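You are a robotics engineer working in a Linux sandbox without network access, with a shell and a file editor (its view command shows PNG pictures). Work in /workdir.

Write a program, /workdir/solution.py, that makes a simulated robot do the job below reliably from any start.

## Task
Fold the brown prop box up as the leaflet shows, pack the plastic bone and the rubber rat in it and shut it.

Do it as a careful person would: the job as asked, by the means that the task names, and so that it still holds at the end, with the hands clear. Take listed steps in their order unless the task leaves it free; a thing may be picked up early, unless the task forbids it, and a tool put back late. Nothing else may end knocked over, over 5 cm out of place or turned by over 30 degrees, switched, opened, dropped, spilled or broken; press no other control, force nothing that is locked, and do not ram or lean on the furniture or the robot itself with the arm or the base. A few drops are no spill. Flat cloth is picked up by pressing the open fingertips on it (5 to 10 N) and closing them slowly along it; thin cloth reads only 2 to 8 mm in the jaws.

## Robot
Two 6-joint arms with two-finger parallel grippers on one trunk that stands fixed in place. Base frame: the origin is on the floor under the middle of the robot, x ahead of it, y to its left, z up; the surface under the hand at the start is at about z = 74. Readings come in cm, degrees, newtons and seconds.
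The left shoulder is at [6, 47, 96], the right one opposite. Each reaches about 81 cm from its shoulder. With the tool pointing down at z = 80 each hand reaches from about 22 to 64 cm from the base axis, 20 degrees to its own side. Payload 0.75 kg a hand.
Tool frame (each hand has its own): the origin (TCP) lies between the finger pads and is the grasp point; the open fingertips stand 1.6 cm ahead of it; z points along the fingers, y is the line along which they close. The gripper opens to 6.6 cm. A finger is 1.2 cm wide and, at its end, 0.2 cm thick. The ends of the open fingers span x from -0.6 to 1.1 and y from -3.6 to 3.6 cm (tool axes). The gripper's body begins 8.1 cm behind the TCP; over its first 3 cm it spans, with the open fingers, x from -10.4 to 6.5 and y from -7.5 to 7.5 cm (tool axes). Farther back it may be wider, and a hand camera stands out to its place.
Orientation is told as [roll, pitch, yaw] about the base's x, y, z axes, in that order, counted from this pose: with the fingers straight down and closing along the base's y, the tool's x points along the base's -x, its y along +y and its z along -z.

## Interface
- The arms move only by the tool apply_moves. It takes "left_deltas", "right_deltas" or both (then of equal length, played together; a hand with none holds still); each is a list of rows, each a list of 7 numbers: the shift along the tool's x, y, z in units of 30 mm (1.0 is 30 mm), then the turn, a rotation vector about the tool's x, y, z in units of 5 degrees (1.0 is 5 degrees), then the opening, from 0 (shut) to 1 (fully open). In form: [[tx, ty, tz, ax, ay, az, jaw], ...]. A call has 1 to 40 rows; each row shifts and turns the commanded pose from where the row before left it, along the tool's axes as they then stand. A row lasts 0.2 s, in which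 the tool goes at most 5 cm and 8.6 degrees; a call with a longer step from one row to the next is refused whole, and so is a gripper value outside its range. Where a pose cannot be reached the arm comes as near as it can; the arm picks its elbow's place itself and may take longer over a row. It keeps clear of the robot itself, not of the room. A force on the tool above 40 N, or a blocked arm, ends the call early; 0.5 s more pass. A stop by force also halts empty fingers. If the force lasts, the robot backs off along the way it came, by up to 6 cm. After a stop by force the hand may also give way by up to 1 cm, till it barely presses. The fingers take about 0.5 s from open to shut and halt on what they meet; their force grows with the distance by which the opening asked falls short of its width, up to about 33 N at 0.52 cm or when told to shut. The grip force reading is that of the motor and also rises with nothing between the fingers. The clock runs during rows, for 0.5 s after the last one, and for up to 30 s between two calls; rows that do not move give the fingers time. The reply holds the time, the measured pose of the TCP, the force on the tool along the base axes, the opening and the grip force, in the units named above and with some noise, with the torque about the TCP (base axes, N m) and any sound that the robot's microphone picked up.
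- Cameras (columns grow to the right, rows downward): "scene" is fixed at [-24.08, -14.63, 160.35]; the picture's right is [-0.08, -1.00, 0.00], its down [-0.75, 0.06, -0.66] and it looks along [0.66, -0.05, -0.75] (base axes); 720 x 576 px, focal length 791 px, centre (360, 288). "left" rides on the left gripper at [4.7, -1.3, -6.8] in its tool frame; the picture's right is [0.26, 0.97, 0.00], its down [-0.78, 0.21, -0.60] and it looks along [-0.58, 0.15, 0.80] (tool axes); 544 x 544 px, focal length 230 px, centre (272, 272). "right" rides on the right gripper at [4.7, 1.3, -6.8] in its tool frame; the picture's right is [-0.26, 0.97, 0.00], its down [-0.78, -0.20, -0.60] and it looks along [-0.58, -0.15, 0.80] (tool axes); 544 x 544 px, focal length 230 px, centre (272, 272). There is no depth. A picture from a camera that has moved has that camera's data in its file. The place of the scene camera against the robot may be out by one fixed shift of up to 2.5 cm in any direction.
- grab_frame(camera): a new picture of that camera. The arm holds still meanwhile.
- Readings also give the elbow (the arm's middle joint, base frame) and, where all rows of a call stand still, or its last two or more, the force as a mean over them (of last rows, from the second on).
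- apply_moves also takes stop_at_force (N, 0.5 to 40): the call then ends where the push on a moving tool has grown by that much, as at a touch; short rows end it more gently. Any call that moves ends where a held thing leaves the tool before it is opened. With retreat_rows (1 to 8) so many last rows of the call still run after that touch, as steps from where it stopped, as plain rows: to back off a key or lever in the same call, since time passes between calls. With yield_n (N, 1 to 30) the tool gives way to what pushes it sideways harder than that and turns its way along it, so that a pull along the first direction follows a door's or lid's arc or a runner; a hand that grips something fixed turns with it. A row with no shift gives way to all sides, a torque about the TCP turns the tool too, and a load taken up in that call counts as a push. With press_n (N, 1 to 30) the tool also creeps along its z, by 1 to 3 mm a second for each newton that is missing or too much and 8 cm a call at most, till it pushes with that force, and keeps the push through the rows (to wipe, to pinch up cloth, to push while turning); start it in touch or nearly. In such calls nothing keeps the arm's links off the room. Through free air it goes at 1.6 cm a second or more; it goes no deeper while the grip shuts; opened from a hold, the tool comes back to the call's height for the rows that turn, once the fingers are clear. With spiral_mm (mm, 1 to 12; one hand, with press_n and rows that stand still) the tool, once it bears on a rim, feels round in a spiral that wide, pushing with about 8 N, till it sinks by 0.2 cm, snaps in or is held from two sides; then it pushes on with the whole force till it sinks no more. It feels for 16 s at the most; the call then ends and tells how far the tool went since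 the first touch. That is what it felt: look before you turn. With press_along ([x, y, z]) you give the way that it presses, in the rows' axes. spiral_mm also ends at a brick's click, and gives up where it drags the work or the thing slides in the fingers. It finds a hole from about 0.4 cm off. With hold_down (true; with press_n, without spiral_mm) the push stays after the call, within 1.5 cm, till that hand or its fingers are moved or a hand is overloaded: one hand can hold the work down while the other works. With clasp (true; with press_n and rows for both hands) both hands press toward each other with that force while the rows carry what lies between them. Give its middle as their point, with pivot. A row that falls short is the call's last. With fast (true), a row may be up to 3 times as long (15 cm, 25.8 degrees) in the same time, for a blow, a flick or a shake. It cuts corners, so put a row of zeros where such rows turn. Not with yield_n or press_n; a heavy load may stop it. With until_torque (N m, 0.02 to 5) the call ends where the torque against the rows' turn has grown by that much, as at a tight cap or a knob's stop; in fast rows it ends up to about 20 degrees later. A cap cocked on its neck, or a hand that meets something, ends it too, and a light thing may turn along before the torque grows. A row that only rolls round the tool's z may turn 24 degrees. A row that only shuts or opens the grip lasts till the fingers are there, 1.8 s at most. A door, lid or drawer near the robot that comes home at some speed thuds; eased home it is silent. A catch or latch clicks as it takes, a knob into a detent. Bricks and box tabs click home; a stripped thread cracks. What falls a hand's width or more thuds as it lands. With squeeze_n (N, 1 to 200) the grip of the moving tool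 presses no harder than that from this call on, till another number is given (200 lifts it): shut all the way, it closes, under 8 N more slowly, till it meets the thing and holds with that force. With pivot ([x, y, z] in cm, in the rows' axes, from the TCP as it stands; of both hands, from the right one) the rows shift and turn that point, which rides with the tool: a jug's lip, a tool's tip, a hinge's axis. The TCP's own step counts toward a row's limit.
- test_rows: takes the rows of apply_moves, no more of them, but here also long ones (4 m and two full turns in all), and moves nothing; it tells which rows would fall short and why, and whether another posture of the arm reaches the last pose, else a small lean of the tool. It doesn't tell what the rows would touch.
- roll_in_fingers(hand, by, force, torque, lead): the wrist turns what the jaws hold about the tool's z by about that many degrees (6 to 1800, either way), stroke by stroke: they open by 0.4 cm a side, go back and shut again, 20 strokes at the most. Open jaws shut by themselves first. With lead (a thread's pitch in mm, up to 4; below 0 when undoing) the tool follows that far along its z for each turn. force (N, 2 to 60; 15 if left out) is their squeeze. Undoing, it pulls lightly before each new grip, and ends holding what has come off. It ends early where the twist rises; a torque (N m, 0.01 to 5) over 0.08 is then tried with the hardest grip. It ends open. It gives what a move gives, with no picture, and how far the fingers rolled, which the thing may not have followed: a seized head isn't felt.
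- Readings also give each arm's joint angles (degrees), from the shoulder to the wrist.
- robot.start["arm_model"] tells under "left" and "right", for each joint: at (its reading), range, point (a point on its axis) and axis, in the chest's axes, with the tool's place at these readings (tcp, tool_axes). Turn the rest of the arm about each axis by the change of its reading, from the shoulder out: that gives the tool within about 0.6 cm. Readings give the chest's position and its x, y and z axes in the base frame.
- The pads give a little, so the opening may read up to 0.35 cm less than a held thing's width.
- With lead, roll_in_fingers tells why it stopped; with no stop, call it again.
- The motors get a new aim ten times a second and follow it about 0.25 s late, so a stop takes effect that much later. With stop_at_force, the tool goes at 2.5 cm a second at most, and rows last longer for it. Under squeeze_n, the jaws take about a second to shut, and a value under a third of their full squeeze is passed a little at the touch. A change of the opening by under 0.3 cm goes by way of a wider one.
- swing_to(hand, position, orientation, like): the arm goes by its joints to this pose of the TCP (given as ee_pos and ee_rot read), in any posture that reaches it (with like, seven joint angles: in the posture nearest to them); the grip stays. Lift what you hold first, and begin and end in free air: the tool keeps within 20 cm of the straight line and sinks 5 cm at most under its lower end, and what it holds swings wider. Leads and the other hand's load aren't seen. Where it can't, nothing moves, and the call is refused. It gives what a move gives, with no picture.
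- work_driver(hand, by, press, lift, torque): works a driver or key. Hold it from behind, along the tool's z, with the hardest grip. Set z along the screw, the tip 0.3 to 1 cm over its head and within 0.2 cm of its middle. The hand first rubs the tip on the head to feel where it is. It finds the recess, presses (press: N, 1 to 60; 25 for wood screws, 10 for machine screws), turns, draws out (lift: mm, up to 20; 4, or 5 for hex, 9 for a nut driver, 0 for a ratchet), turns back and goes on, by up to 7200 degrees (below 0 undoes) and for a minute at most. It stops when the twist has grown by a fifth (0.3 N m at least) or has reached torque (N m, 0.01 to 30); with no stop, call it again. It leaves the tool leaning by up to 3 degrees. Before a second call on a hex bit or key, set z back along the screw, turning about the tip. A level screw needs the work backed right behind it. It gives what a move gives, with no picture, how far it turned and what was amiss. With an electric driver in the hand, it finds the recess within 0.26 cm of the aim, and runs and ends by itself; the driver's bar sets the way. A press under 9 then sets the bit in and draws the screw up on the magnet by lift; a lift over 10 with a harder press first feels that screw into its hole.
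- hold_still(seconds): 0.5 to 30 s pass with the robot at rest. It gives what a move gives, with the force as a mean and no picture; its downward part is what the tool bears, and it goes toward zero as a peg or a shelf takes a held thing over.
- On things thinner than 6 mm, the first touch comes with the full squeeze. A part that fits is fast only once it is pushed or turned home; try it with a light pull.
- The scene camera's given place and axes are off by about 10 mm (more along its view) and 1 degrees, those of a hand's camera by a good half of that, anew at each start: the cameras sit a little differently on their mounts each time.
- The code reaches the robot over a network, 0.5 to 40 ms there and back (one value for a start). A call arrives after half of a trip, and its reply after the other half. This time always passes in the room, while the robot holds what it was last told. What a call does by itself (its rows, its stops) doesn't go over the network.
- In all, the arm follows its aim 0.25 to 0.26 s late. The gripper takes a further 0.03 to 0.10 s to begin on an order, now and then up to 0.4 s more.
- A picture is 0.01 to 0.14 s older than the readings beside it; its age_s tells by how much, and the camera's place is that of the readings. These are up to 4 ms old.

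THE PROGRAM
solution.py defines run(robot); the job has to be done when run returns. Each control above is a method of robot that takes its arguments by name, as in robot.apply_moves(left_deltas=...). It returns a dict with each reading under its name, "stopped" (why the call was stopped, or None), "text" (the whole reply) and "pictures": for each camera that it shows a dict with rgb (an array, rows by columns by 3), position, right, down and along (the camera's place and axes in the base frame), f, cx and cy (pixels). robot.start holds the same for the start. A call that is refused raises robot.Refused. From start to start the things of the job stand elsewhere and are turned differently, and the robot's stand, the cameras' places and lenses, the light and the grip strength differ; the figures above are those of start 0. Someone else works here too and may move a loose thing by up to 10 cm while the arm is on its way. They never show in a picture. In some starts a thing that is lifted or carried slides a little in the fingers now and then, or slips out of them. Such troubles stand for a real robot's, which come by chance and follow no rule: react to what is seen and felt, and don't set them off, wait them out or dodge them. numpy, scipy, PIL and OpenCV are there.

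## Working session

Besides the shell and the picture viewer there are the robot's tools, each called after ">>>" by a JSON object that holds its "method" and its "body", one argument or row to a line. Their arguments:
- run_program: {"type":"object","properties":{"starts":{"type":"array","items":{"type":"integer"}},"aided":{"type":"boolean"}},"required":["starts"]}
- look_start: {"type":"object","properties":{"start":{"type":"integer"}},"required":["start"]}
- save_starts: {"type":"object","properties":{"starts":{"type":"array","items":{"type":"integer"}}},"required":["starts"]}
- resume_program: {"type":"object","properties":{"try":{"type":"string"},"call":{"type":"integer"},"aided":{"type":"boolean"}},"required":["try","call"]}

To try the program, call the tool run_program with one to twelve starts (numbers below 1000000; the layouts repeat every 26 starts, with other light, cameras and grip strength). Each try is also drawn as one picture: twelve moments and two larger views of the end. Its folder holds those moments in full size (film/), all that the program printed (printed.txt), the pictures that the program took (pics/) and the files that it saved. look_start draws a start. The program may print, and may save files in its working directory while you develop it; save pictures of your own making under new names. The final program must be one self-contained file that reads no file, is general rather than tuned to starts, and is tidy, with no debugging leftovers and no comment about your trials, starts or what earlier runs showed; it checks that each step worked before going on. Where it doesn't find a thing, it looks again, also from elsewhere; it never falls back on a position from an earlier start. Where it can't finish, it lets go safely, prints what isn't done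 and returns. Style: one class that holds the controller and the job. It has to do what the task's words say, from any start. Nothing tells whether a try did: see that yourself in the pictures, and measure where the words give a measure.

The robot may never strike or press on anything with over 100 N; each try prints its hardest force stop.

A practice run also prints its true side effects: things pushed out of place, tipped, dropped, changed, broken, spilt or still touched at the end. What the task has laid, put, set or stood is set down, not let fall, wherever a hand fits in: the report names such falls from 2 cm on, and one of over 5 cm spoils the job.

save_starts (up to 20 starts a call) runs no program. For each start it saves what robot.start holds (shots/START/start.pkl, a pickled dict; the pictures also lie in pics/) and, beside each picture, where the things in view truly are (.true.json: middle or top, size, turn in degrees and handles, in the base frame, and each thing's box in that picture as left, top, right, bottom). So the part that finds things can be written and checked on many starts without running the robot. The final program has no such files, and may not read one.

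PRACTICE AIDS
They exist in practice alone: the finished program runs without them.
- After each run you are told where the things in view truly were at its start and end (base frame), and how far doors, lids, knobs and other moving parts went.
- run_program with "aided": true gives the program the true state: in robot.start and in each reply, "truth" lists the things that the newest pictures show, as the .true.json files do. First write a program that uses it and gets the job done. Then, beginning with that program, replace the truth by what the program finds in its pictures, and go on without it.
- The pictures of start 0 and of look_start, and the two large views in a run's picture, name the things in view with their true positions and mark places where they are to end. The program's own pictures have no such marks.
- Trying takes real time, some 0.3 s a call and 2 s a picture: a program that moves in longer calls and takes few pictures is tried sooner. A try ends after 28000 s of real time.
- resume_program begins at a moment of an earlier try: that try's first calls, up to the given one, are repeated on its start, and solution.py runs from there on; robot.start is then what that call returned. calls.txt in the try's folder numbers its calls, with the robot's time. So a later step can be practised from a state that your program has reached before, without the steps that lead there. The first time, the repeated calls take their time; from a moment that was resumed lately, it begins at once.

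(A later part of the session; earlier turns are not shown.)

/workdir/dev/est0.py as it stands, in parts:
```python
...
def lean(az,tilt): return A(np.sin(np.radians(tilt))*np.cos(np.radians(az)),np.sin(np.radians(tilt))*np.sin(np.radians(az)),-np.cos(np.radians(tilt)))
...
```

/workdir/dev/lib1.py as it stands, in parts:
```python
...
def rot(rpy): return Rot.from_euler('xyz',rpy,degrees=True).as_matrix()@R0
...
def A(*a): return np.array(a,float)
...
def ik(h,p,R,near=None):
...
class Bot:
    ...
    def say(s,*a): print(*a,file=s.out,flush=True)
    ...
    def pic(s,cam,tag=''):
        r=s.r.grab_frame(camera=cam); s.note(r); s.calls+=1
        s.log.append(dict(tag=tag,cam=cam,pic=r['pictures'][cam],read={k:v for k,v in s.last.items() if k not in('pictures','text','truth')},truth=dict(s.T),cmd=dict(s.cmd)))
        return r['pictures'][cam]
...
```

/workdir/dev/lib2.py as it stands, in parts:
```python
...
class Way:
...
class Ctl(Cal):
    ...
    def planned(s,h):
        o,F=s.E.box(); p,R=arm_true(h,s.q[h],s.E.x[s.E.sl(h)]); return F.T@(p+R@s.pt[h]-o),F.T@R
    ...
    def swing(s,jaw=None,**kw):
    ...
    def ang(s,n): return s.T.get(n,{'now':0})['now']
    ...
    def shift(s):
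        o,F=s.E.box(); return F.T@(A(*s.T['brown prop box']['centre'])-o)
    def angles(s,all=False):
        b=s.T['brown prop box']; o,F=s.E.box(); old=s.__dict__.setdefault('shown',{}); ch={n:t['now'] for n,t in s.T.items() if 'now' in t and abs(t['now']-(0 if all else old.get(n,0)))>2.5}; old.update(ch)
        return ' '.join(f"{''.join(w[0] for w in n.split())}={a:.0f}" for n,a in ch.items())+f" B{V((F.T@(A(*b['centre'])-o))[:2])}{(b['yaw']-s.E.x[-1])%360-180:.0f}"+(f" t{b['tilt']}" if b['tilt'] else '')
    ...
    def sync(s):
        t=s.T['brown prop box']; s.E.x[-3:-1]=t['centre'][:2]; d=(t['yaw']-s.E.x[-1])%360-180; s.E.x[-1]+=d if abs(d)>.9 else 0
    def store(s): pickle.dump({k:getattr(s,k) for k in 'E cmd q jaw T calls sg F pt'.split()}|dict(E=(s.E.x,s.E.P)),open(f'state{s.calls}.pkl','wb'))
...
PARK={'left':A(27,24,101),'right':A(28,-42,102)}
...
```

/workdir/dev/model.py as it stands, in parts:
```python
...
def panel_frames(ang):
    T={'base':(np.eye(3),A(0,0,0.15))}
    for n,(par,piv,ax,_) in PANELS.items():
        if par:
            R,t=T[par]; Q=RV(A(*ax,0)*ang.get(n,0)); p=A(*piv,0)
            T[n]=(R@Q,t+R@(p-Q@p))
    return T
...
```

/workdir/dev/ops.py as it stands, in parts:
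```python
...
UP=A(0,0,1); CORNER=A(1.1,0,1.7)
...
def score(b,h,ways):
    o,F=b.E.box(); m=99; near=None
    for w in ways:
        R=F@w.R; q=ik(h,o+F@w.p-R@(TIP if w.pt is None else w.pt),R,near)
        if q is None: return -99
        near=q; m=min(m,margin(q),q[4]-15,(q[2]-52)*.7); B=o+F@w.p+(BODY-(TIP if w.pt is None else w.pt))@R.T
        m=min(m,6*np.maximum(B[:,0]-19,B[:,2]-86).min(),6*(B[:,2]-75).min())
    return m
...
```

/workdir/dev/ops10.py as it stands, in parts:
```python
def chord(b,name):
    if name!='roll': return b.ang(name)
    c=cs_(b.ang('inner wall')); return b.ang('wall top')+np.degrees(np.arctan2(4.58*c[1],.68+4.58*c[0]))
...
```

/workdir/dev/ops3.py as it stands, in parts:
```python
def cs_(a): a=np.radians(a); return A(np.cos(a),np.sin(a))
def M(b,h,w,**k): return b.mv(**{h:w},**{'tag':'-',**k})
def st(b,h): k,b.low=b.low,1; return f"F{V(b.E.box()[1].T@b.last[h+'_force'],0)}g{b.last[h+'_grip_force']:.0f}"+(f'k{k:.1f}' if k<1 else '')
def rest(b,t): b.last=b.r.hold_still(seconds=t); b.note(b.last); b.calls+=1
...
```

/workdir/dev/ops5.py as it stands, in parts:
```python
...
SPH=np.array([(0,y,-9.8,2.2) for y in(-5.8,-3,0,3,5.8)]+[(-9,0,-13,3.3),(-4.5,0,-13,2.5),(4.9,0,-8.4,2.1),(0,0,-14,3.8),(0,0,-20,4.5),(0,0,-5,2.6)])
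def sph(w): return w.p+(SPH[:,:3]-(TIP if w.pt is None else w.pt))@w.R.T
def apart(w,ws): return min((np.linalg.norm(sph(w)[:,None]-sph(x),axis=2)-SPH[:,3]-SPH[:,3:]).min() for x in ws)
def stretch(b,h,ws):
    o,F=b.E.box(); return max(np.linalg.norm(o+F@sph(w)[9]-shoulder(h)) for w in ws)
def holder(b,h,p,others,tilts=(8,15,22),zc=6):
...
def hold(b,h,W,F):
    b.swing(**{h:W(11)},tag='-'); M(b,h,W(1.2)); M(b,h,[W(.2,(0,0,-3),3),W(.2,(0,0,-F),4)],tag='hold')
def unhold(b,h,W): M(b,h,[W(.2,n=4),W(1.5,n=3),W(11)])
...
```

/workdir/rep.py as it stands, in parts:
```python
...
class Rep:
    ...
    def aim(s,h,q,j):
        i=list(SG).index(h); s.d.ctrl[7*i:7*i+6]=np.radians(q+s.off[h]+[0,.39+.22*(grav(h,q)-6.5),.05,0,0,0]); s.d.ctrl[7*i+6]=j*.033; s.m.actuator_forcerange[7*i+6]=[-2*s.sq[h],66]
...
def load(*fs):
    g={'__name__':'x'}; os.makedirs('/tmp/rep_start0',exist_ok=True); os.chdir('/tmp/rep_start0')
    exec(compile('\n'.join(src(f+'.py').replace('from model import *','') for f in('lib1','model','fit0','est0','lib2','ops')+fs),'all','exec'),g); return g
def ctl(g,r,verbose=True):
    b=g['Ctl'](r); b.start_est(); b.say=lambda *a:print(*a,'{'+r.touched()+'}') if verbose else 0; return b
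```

```bash
cd /workdir; cat > dev/ops12.py <<'E'
def lway(X,lam=0):
    def way(y,z,phi,w=6.59,cmd=None,F=(0,0),n=None):
        c=A(0,-cs_(phi)[0],cs_(phi)[1]); up=A(0,cs_(phi)[1],cs_(phi)[0]); up=up*cs_(lam)[0]-A(cs_(lam)[1],0,0)
        return Way(A(X,y,z)+c*w/2,aim(-up,-c),F=(0,*F),jaw=np.clip((w if cmd is None else cmd)/6.59,0,1),pt=A(.25,0,1.65),n=n)
    return way
def holder2(b,h,p,others,dirs,zc=6):
    p=A(*p); c=[]
    for tilt,az in dirs:
        for yaw in range(0,360,15):
            R=aim(lean(az,tilt),A(*cs_(yaw),0))
            W=lambda z,F=(0,0,0),n=None,d=(0,0,0),R=R:Way(p+UP*z+d,R,F=F,jaw=0,pt=A(.25-.6*np.clip(R[2,0]*8,-1,1),0,1.68),n=n)
            c.append((min(3,apart(W(0),others),(sph(W(0))[:-1,2]-SPH[:-1,3]).min()-zc+1,(55-stretch(b,h,[W(0)]))/2),W))
    return max([(min(m,score(b,h,[W(9),W(0)])/4),W) for m,W in sorted(c,key=lambda x:-x[0])[:30]],key=lambda x:x[0])
def bend_top(b,FH=25,end=122,Y=11):
    b.sync(); h='left'; a0=chord(b,'roll')
    def on(w,a,n=2):
        ph=np.interp(a,[30,90],[46,56]); p=A(13.56,.15)+np.interp(a,[20,60,120],[3.6,4,3.6])*cs_(a)+.45*cs_(a-90)
        return w(p[0]+b.shift()[1],max(.4,p[1]),ph,2.5*0,F=3*cs_(a+90),n=n)
    c=[]
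    for X in(-5,0,4):
        w=lway(X); KEY=[w(21,3,46,0)]+[on(w,a) for a in(15,60,90,end)]
        m,W=holder2(b,'right',(0,Y,0),KEY,[(t,a) for t in(30,36) for a in(75,90,105)]); c.append((min(m,score(b,h,KEY)/4),X,W))
    b.say([(round(x[0],1),x[1]) for x in c]); m,X,W=max(c,key=lambda x:x[0]); w=lway(X); b.say(W(0).R[:,0],W(0).R[:,2])
    def show(): b.pic(h); b.say('   ',st(b,h),*[b.ang(n) for n in('front wall','wall top','inner wall')])
    hold(b,'right',W,FH); b.swing(left=w(22,9,46,0),tag='over'); b.pic(h); b.sync()
    M(b,h,[w(21,2,46,0),w(20,.5,46,0)])
    for As in((a0-8,a0,a0+15,a0+30),(70,85,100),(110,end)): M(b,h,[on(w,a) for a in As],learn=0,tag=f'a{As[-1]:.0f}'); show()
    rest(b,5); M(b,h,[on(w,100),on(w,70),w(19,5,50,0),w(19,10,46,0)],learn=0); unhold(b,'right',W); show()
E
cat > r3.py <<'E'
from rep import *
g=load('ops3','ops4','ops5','ops6','ops7','ops9','ops10','ops12')
r=Rep((37,-7,10),{'side':81,'ear':78,'wall top':3,'inner wall':18},err=1); b=ctl(g,r); b.cap=43; b.store=lambda:0
g['bend_top'](b); n=len(r.film); g['roll'](b); r.show([4,5,6,7],(37,-7,10),views=((0,0),(0,90)),ctr=(0,10,8),sc=7,size=(300,260))
E
python r3.py | cut -c1-200 | grep -v -e '^#.*vee' -e '^#.* f[0-9]'
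```

```text
[(np.float64(1.0), -5), (np.float64(1.0), 0), (np.float64(1.0), 4)] {}
[-0.46  0.8   0.38] [ 0.13  0.48 -0.87] {}
#3 hold r (0.0,11.1,0.4) e(0.0,0.1,0.2) F(-17,-18,35) w-0.0 | ls=81 rs=81 lfe=78 rfe=78 lbe=78 rbe=78 wt=3 iw=18 B(-0.6,0.0)2  {rFmax:43 rF-1/rfe:1 rF-1/fw:22}
#4 over l (-5.0,22.0,9.1) e(0.0,0.0,0.1) F(-1,3,19) w0.0 |  B(-0.6,0.0)2  {rF-1/fw:22}
#7 a49 l (-5.0,16.5,2.6) e(0.0,0.1,-0.2) F(7,-11,-20) w-0.0 | wt=17 iw=36 B(0.0,0.0)0  {rF-1/fw:27 lF-1/iw:4}
    F(7,-11,-20)g0k0.8 -0.0 16.6 36.1 {}
#9 a100 l (-5.0,13.4,3.9) e(0.0,0.0,0.0) F(-5,15,21) w-0.0 | wt=61 iw=40 B(0.0,0.0)0  {lF-1/iw:5 rF-1/fw:23}
    F(-5,15,21)g0 -0.1 61.0 39.9 {}
#11 a122 l (-4.7,12.1,3.7) e(0.3,0.1,0.2) F(-9,23,24) w0.0 | wt=69 B(1.0,-0.4)3  {lF-1/iw:17 rF-1/fw:35 lFmax:38 rF1/iw:9}
    F(-9,23,24)g0 -0.3 69.2 41.3 {}
    F(2,-2,-18)g0 -0.0 36.9 20.3 {lF-1/iw:6 rF1/iw:1 rF-1/fw:39}
holder 2.0 {}
#19 hold r (0.0,-4.1,0.3) e(0.0,-0.1,0.1) F(-8,-5,39) w-0.0 | wt=37 iw=20 B(0.0,0.0)-0  {rFmax:40 rF1/b:13 rF-1/b:14}
#20 roll -35 l (0.0,19.3,9.1) e(0.0,0.0,0.1) F(-5,20,12) w3.5 |  B(0.0,0.0)0  {rF1/b:13 rF-1/b:14}
#22 pinch l (0.0,15.0,2.2) e(0.0,0.0,-0.1) F(-5,15,14) w0.2 |  B(0.0,0.0)-0  {rF1/b:15 rF-1/b:16 lF1/iw:16 lF-1/iw:16}
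#23 lift l (0.1,12.5,5.5) e(0.1,-0.1,0.3) F(-6,31,5) w0.2 | fw=34 wt=44 B(0.0,0.0)-0  {lF1/iw:20 lF-1/iw:15 rF1/b:13 rF-1/b:15}
    F(-6,31,6)g14 33.4 44.3 22.5 81.1 81.1 {lF1/iw:17 lF-1/iw:16 rF1/b:13 rF-1/b:15}
#26 back l (0.0,14.2,3.3) e(0.0,0.0,0.0) F(-4,14,17) w6.6 | fw=15 wt=37 B(0.0,0.0)-0  {lF1/iw:18 lF-1/iw:15 rF1/b:13 rF-1/b:15}
    F(-4,14,17)g0 14.9 37.0 20.3 81.1 81.1 {}
    F(-7,24,12)g2 80.3 37.2 20.4 80.5 80.5 {lF1/fw:5 rF1/b:14 rF-1/b:16}
#34 close l (0.6,7.7,4.6) e(0.6,0.7,-0.6) F(-8,32,18) w5.5 | lfe=82 rfe=82 fw=57 wt=52 iw=38 B(0.4,-0.7)-1  {lF1/fw:35 rF1/b:20 rF-1/b:22 lF-1/iw:25 lFmax:41}
    F(-7,32,13)g19 45.2 56.0 52.1 81.1 81.1 {}
    F(-5,24,16)g10 48.2 60.4 54.9 85.5 85.5 {}
    F(-4,21,14)g14 54.6 50.6 69.3 89.7 89.7 {}
    F(-4,22,14)g25 62.6 32.5 87.9 90.2 90.2 {}
    F(-6,24,14)g33 67.9 23.5 97.1 90.8 90.8 {}
    F(-6,24,15)g33 70.3 23.2 97.8 91.0 91.0 {}
    F(-4,22,14)g33 71.2 23.4 97.8 91.1 91.1 {}
#50 free r (-18.1,-30.5,26.1) e(0.0,0.0,-0.2) F(23,-1,2) w0.0 | fw=77 wt=26 B(0.0,-0.1)-1 t4  {lF1/fw:34 lF1/wt:9 lF-1/iw:37 rF1/b:14 rF-1/b:16 lfe/iw:20 rfe/iw:20 rFmax:39}
#51 level l (-0.1,11.0,1.2) e(-0.1,0.3,-0.5) F(-8,30,8) w2.1 | fw=89 wt=57 iw=106 B(0.0,3.3)-1 t1  {lF1/fw:33 lF1/wt:9 lF-1/iw:34 lfe/fw:1 lfe/iw:24 rfe/fw:1 rfe/iw:24 lF-1/b:2}
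    F(-8,30,8)g4 88.8 57.4 105.6 90.4 90.4 {}
    F(8,-29,-9)g3 89.5 62.2 109.5 90.0 90.0 {}
    F(8,-29,-9)g3 89.9 65.4 112.9 89.6 89.6 {}
    F(7,-27,-10)g2 89.2 65.9 114.8 88.6 88.4 {}
    F(7,-24,-10)g33 89.1 72.9 108.0 89.4 89.4 {}
#61 open l (0.1,8.4,1.4) e(0.1,0.0,0.0) F(7,-27,-9) w4.1 | fw=84 wt=46 iw=87 B(0.2,1.3)-1  {lF1/fw:46 lF-1/iw:51 lfe/fw:2 lfe/wt:4 lfe/iw:24 rfe/fw:2 rfe/wt:4 rfe/iw:24}
    F(7,-27,-9)g4 84.2 46.2 86.9 88.9 88.9 {}
ls=89 rs=89 lfe=89 rfe=89 lbe=78 rbe=78 fw=84 wt=46 iw=87 B(0.2,1.3)-1 {}
```

View /workdir/v/a.png

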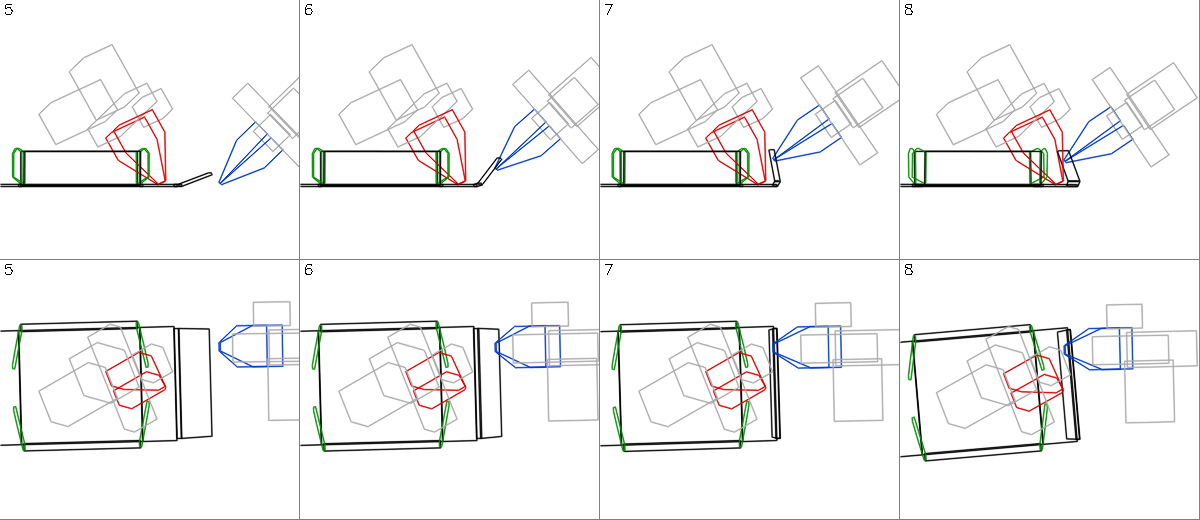

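```bash
cd /workdir; cat >> dev/ops12.py <<'E'
def roll(b,FH=25,ph=46):
    b.sync(); h='left'; w=lway(0); t0=chord(b,'roll')
    KEY=[w(13,4,0,0),w(18,6,ph),w(15,.3,ph),w(12,2.5,ph),w(8.8,3.5,ph),w(8.8,3.6,15,4),w(8.8,2,10,2)]
    W=holder(b,'right',(0,-4,0),KEY,tilts=(15,22,28),zc=7.5); hold(b,'right',W,FH); b.sync()
    def show(): b.pic(h); b.say('   ',st(b,h),*[b.ang(n) for n in('front wall','wall top','inner wall','left side','right side')])
    def go(ws,tag,**k):
        for i in range(3):
            r=M(b,h,ws(),tag=tag,**{'learn':0,**k})
            if not r['stopped']: return
            M(b,'right',[W(.2,(0,0,-3),2),W(.2,(0,0,-FH),4)])
    def on(f,n=2):
        H=A(8.67,.15)+.15*cs_(f-90); phi=np.interp(f,[50,80],[ph,57]); p=H+5.4*cs_(f)-1.4*cs_(90-ph) if f<90-ph else H+np.interp(f,[90-ph,90],[4,4])*cs_(f)
        return w(p[0]+b.shift()[1],max(p[1],.3),phi,F=3*cs_(f+90),n=n)
    def pin(f,ww,dz=0,k=0,n=2):
        phi=max(-5,85-t0-f); p=A(8.67,.15)+5.1*cs_(f)+(2.8+dz)*cs_(90-phi)+ww/2*cs_(-phi); return w(p[0]+b.shift()[1],p[1],phi,ww,F=k*cs_(f+90),n=n)
    b.swing(left=pin(0,3.2,8),tag='roll'); b.pic(h); b.sync()
    M(b,h,[pin(0,3.2,4),pin(0,3.2),pin(0,0,n=5),pin(0,0,n=3)],squeeze_n=25,tag='pinch')
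    go(lambda:[pin(f,0,k=min(6,f/3)) for f in(10,20,30,38)],'lift'); rest(b,3); show()
    M(b,h,[pin(22,0),pin(22,3.2,n=4),pin(22,3.2,4),w(21,7,ph),w(18,1,ph)],tag='back',learn=0); f0=b.ang('front wall'); show()
    for fs in((f0,f0+8,f0+16),(48,56),(64,72),(80,88,94)): go(lambda:[on(f) for f in fs],f'f{fs[-1]}')
    rest(b,3); show(); b.store(); tuck(b,W,FH)
def tuck(b,W=None,FH=25,X=0):
    h='left'; d=b.shift(); w=lway(X); t0=b.ang('roll')
    def vee(t,dy=0,sq=0,Fy=4,phi=None):
        T=(45,70,90,105,120,135,150,162,180); a=np.interp(t,T,(2.9,2.8,2.8,3,3.2,3.4,3.6,3.8,3.9)); Fz=np.interp(t,T,(0,4,6,7,7,6,5,4,3))
        if phi is None: phi=np.interp(t,T,(57,50,42,35,28,21,15,13,0))
        wt=np.interp(t,[45,100,165],[15,40,90]); T=panel_frames({'front wall':90,'wall top':wt,'inner wall':t-wt})['inner wall']; q=(T[0]@[0,14.24+a,-.15]+T[1])[1:]
        ww=(8.82-q[0])/cs_(phi)[0]; return w(8.7+d[1]+dy,q[1]-ww*cs_(phi)[1],phi,ww,ww-sq,F=(-Fy,-Fz),n=3)
    def show(): b.pic(h); b.say('   ',st(b,h),*[b.ang(n) for n in('front wall','wall top','inner wall','left side','right side')])
    for t in(45,70,90,105,120,135,150,162): M(b,h,vee(t),tag=f'vee{t}',learn=0,squeeze_n=40); show()
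    b.store()
    if W: unhold(b,'right',W)
    else: p,R=b.planned('right'); M(b,'right',[Way(p,R,n=4),Way(p+UP*1.5,R,n=3),Way(p+UP*11,R)])
    b.swing(right=ik('right',PARK['right'],rot([0,0,0])),tag='free')
    M(b,h,[vee(162,dy,Fy=0,phi=p) for p,dy in((12,1),(6,2),(0,3))],tag='level',learn=0); show()
    for t,s in((172,0),(180,0),(180,.3),(180,1)): M(b,h,vee(t,3,s,0,0),tag=f'vee{t}',learn=0); show()
    b.sync(); b.store(); y=8.85; M(b,h,[w(y,1.3,0,1,0,n=3),w(y+1.5,1.3,0,4,n=4),w(y+1.5,1.3,0,4,n=3)],tag='open'); show()
    if b.ang('wall top')>70 and b.ang('inner wall')>75: M(b,h,w(y+1.5,9,0,4)); b.pic('left')
    b.say(b.angles(True))
E
cat > r3.py <<'E'
from rep import *
g=load('ops3','ops4','ops5','ops6','ops7','ops9','ops10','ops12')
s,wt,iw=map(float,sys.argv[1:4])
r=Rep((37,-7,10),{'side':s,'ear':78,'wall top':wt,'inner wall':iw},err=1); b=ctl(g,r); b.cap=43; b.store=lambda:0
g['roll'](b)
E
(python r3.py 81 6 48 > /tmp/a1 2>&1 & python r3.py 88 6 48 > /tmp/a2 2>&1; wait); cat /tmp/a1 /tmp/a2 | cut -c1-200 | grep -v -e '^#.* f[0-9]' | sed -e 's/^#[0-9]* \([a-z0-9]*\) l.*{/\1 {/' | grep -v '{}$'
```

```text
#3 hold r (-0.1,-3.9,0.3) e(-0.1,0.1,0.1) F(-7,-6,39) w0.0 | ls=81 rs=81 lfe=78 rfe=78 lbe=78 rbe=78 wt=6 iw=48 B(0.0,0.0)-0  {rFmax:40 rF1/b:13 rF-1/b:14}
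roll {rF1/b:13 rF-1/b:14}
pinch {rF1/b:20 rF-1/b:21 lF1/iw:18 lF-1/iw:16}
lift {lF1/iw:20 lF-1/iw:16 rF1/b:15 rF-1/b:16}
    F(-12,26,3)g15 42.7 6.0 44.4 81.1 81.1 {lF1/iw:15 lF-1/iw:15 rF1/b:14 rF-1/b:15}
back {lF1/iw:20 lF-1/iw:16 rF1/b:14 rF-1/b:15}
    F(-10,21,15)g1 89.9 5.9 48.2 80.7 80.7 {lF1/fw:5 rF1/b:15 rF-1/b:16}
vee45 {lF1/fw:5 rF1/b:15 rF-1/b:16}
vee70 {lF1/fw:5 rF1/b:15 rF-1/b:16 lF-1/iw:2}
vee90 {lF1/fw:4 lF-1/iw:4 rF1/b:15 rF-1/b:16}
vee105 {lF1/fw:3 lF-1/iw:4 rF1/b:15 rF-1/b:16 lfe/fw:1 rfe/fw:1}
vee120 {lF1/fw:7 lF-1/iw:6 rF1/b:15 rF-1/b:16 lfe/wt:3 lfe/iw:7 rfe/wt:3 rfe/iw:7 lfe/fw:2 rfe/fw:2}
vee135 {lF1/fw:9 lF-1/iw:6 rF1/b:15 rF-1/b:16 lfe/wt:6 lfe/iw:10 rfe/wt:6 rfe/iw:10 lfe/fw:1 rfe/fw:1 lFm
vee150 {lF1/fw:13 lF-1/iw:7 rF1/b:15 rF-1/b:16 lfe/wt:10 lfe/iw:13 rfe/wt:10 rfe/iw:13 lFmax:41 lfe/fw:1 rfe/fw:1}
vee162 {lF1/fw:13 lF-1/iw:5 rF1/b:15 rF-1/b:16 lfe/wt:8 lfe/iw:8 rfe/wt:8 rfe/iw:8 lFmax:41}
#35 free r (-14.2,-33.2,26.1) e(0.0,-0.1,-0.2) F(23,2,2) w0.0 |  B(-0.2,-0.5)-1  {lF1/fw:9 lF-1/iw:4 rF1/b:15 rF-1/b:16 lfe/fw:1 lfe/wt:3 lfe/iw:3 rfe/fw:1 rfe/wt:3 rfe/iw:3 rFmax:39}
level {lF1/fw:5 lF-1/iw:5 lfe/fw:2 lfe/iw:3 rfe/fw:2 rfe/iw:3}
vee172 {lF1/fw:5 lF-1/iw:5 lfe/fw:1 lfe/iw:6 rfe/fw:1 rfe/iw:6 lfe/wt:5 rfe/wt:5}
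vee180 {lF1/fw:5 lF-1/iw:5 lfe/fw:3 lfe/wt:4 lfe/iw:8 rfe/fw:3 rfe/wt:4 rfe/iw:8}
vee180 {lF1/fw:12 lF-1/iw:13 lfe/fw:3 lfe/wt:9 lfe/iw:13 rfe/fw:3 rfe/wt:9 rfe/iw:14}
vee180 {lF-1/iw:40 lfe/wt:33 lfe/iw:27 rfe/wt:27 rfe/iw:49 lF1/fw:40 lF1/wt:5 fw/iw:35
open {lF1/fw:70 lF-1/iw:33 lfe/iw:9 rfe/iw:9 fw/iw:30 lF1/wt:8 lF1/b:67 lF-1/b:26}
#3 hold r (-0.1,-3.9,0.3) e(-0.1,0.1,0.1) F(-7,-6,39) w-0.0 | ls=88 rs=88 lfe=78 rfe=78 lbe=78 rbe=78 wt=6 iw=48 B(0.0,0.0)-0  {rFmax:40 rF1/b:13 rF-1/b:14}
roll {rF1/b:13 rF-1/b:14}
pinch {rF1/b:20 rF-1/b:21 lF1/iw:19 lF-1/iw:16}
lift {lF1/iw:20 lF-1/iw:15 rF1/b:15 rF-1/b:16}
    F(-11,27,5)g15 42.6 6.1 44.5 86.8 86.8 {lF1/iw:18 lF-1/iw:13 rF1/b:14 rF-1/b:15}
back {lF1/iw:18 lF-1/iw:15 rF1/b:14 rF-1/b:15}
    F(-10,20,15)g1 90.1 6.1 48.2 87.7 87.7 {lF1/fw:4 rF1/b:15 rF-1/b:16}
vee45 {lF1/fw:5 rF1/b:15 rF-1/b:16}
vee70 {lF1/fw:6 rF1/b:15 rF-1/b:16 lfe/fw:1 rfe/fw:1 lF-1/iw:2}
vee90 {lF1/fw:4 lF-1/iw:4 rF1/b:15 rF-1/b:16 lfe/fw:1 rfe/fw:1}
vee105 {lF1/fw:3 lF-1/iw:4 rF1/b:15 rF-1/b:16 lfe/fw:1 rfe/fw:1}
vee120 {lF1/fw:5 lF-1/iw:4 rF1/b:15 rF-1/b:16 lfe/fw:1 rfe/fw:1}
vee135 {lF1/fw:7 lF-1/iw:4 rF1/b:15 rF-1/b:16 lfe/fw:1 rfe/fw:1 lfe/wt:1 rfe/wt:1}
vee150 {lF1/fw:8 lF-1/iw:4 rF1/b:15 rF-1/b:16}
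vee162 {lF1/fw:9 lF-1/iw:4 rF1/b:15 rF-1/b:16 lfe/iw:1 rfe/iw:1 lFmax:39}
#35 free r (-14.2,-33.2,26.1) e(0.0,-0.1,-0.2) F(23,2,2) w0.0 |  B(-0.2,-0.4)-1  {lF1/fw:7 lF-1/iw:4 rF1/b:15 rF-1/b:16 lfe/iw:2 rfe/iw:2 rFmax:39}
level {lF1/fw:5 lF-1/iw:5 lfe/iw:3 rfe/iw:3}
vee172 {lF1/fw:5 lF-1/iw:5 lfe/iw:3 rfe/iw:3 lfe/wt:1 rfe/wt:1}
vee180 {lF1/fw:4 lF-1/iw:4 lfe/wt:1 lfe/iw:2 rfe/wt:1 rfe/iw:2}
vee180 {lF1/fw:12 lF-1/iw:12 lfe/fw:1 lfe/wt:1 lfe/iw:4 rfe/fw:1 rfe/wt:1 rfe/iw:4}
vee180 {lF1/fw:45 lF-1/iw:53 lfe/fw:2 lfe/iw:24 rfe/fw:2 rfe/iw:24 lfe/wt:2 rfe/wt:2}
open {lF1/fw:34 lF-1/iw:34 lfe/fw:1 lfe/wt:1 lfe/iw:16 rfe/fw:1 rfe/wt:1 rfe/iw:16}
```

```bash
cd /workdir; cat > ang.sh <<'E'
#!/bin/sh
grep '^    F' "$1" | sed -e 's/^ *F([^)]*)//' -e 's/{.*//' -e 's/\.[0-9]//g' | tr '\n' '|'; echo; tail -1 "$1" | cut -c1-150
E
chmod +x ang.sh; ./ang.sh /tmp/a1; ./ang.sh /tmp/a2
```

```text
g15 42 6 44 81 81 |g0 21 6 48 81 81 |g1 89 5 48 80 80 |g1 89 5 48 81 81 |g1 89 11 62 81 81 |g1 90 17 76 81 81 |g2 90 21 84 81 81 |g3 90 25 91 82 82 |g4 90 28 101 84 84 |g5 90 35 108 85 85 |g5 89 45 111 87 87 |g4 89 46 114 88 88 |g4 90 48 121 88 88 |g4 90 54 122 89 89 |g4 90 56 123 88 88 |g19 85 57 126 82 82 |g0 44 53 121 80 80 |
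ls=80 rs=80 lfe=93 rfe=93 lbe=78 rbe=78 fw=45 wt=53 iw=122 B(0.1,-1.8)-1 {}
g15 42 6 44 86 86 |g0 21 6 48 88 88 |g1 90 6 48 87 87 |g1 90 6 48 88 88 |g1 89 11 62 88 88 |g1 90 17 76 88 88 |g2 90 22 84 88 88 |g3 90 35 85 88 88 |g4 90 48 85 88 88 |g4 88 61 86 89 89 |g5 88 71 88 89 89 |g3 88 70 92 89 89 |g4 89 70 101 89 89 |g4 89 71 106 89 89 |g10 88 71 108 89 89 |g33 89 71 109 89 89 |g4 83 48 84 89 89 |
ls=90 rs=90 lfe=89 rfe=89 lbe=78 rbe=78 fw=84 wt=49 iw=85 B(0.2,1.2)-1 {}
```

```bash
cd /workdir; (python r3.py 81 48 5 > /tmp/a1 2>&1 & python r3.py 86 44 10 > /tmp/a2 2>&1; wait); ./ang.sh /tmp/a1; ./ang.sh /tmp/a2
```

```text
g14 39 51 5 81 81 |g0 18 47 5 81 81 |g1 88 47 5 81 81 |g1 88 47 5 83 83 |g1 86 61 9 84 84 |g1 87 75 14 87 87 |g2 89 83 16 89 89 |g3 90 90 23 90 90 |g4 90 89 39 90 90 |g4 89 90 55 90 90 |g5 89 89 68 90 90 |g3 88 85 78 90 90 |g4 89 82 90 89 89 |g0 89 88 91 90 90 |g12 89 88 92 90 90 |g33 90 88 92 90 90 |g0 89 87 90 90 90 |
ls=90 rs=90 lfe=90 rfe=90 lbe=78 rbe=78 fw=89 wt=88 iw=90 B(0.0,0.1)-1 {lfe/wt:5 rfe/wt:5}
g14 39 47 10 85 85 |g0 19 43 10 86 86 |g1 89 43 10 86 86 |g1 89 44 10 87 87 |g1 87 56 14 87 87 |g1 88 70 19 88 88 |g2 90 79 22 89 89 |g3 90 89 24 90 90 |g4 90 89 39 90 90 |g5 90 90 55 90 90 |g5 89 90 67 90 90 |g3 88 85 78 90 90 |g3 89 85 86 90 90 |g0 89 88 91 90 90 |g12 89 88 92 90 90 |g33 90 88 92 90 90 |g0 89 87 90 90 90 |
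ls=90 rs=90 lfe=90 rfe=90 lbe=78 rbe=78 fw=89 wt=88 iw=90 B(0.0,0.1)-1 {lfe/wt:3 rfe/wt:3}
```

```bash
cd /workdir; ls; ls dev; wc -l dev/*.py; cat mk.sh lg.sh ang.sh
```

```text
__pycache__
ang.sh
dev
fake.py
geo.py
leaf.py
lg.sh
maps.py
mk.sh
outline.py
pics
r1.py
r2.py
r3.py
r4.py
rec.py
rep.py
runs
shots
solution.py
start0
t1.py
t10.py
t11.py
t12.py
t13.py
t14.py
t15.py
t2.py
t3.py
t4.py
t5.py
t6.py
t7.py
t8.py
t9.py
v
e1.py
e10.py
e11.py
e12.py
e13.py
e14.py
e15.py
e16.py
e17.py
e18.py
e19.py
e2.py
e20.py
e21.py
e22.py
e23.py
e24.py
e3.py
e4.py
e5.py
e6.py
e7.py
e8.py
e9.py
est0.py
fit0.py
lib0.py
lib1.py
lib2.py
model.py
ops.py
ops10.py
ops11.py
ops12.py
ops2.py
ops3.py
ops4.py
ops5.py
ops6.py
ops7.py
ops8.py
ops9.py
   18 dev/e1.py
   36 dev/e10.py
   19 dev/e11.py
   17 dev/e12.py
   41 dev/e13.py
   27 dev/e14.py
   18 dev/e15.py
    7 dev/e16.py
    7 dev/e17.py
   11 dev/e18.py
    9 dev/e19.py
   13 dev/e2.py
   13 dev/e20.py
    6 dev/e21.py
   17 dev/e22.py
    7 dev/e23.py
    9 dev/e24.py
   21 dev/e3.py
   22 dev/e4.py
   27 dev/e5.py
   29 dev/e6.py
   27 dev/e7.py
   37 dev/e8.py
    8 dev/e9.py
   82 dev/est0.py
   71 dev/fit0.py
   48 dev/lib0.py
   86 dev/lib1.py
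  111 dev/lib2.py
   43 dev/model.py
   59 dev/ops.py
   87 dev/ops10.py
   27 dev/ops11.py
   67 dev/ops12.py
   21 dev/ops2.py
   73 dev/ops3.py
   42 dev/ops4.py
   57 dev/ops5.py
   36 dev/ops6.py
   46 dev/ops7.py
   46 dev/ops8.py
   50 dev/ops9.py
 1498 total
#!/bin/sh
cat dev/lib1.py dev/model.py dev/fit0.py dev/est0.py dev/lib2.py dev/ops.py "$@" | grep -v '^from model' > solution.py
#!/bin/sh
r=$1; shift
for s in "$@"; do echo "== $s"; sed -n '/BEGIN/,$p' runs/${r}_start$s/log.txt | grep -v -e BEGIN -e ^FLAP -e '^look' | sed -e "s/stopped: //" | cut -c1-${W:-230}; done
#!/bin/sh
grep '^    F' "$1" | sed -e 's/^ *F([^)]*)//' -e 's/{.*//' -e 's/\.[0-9]//g' | tr '\n' '|'; echo; tail -1 "$1" | cut -c1-150
```

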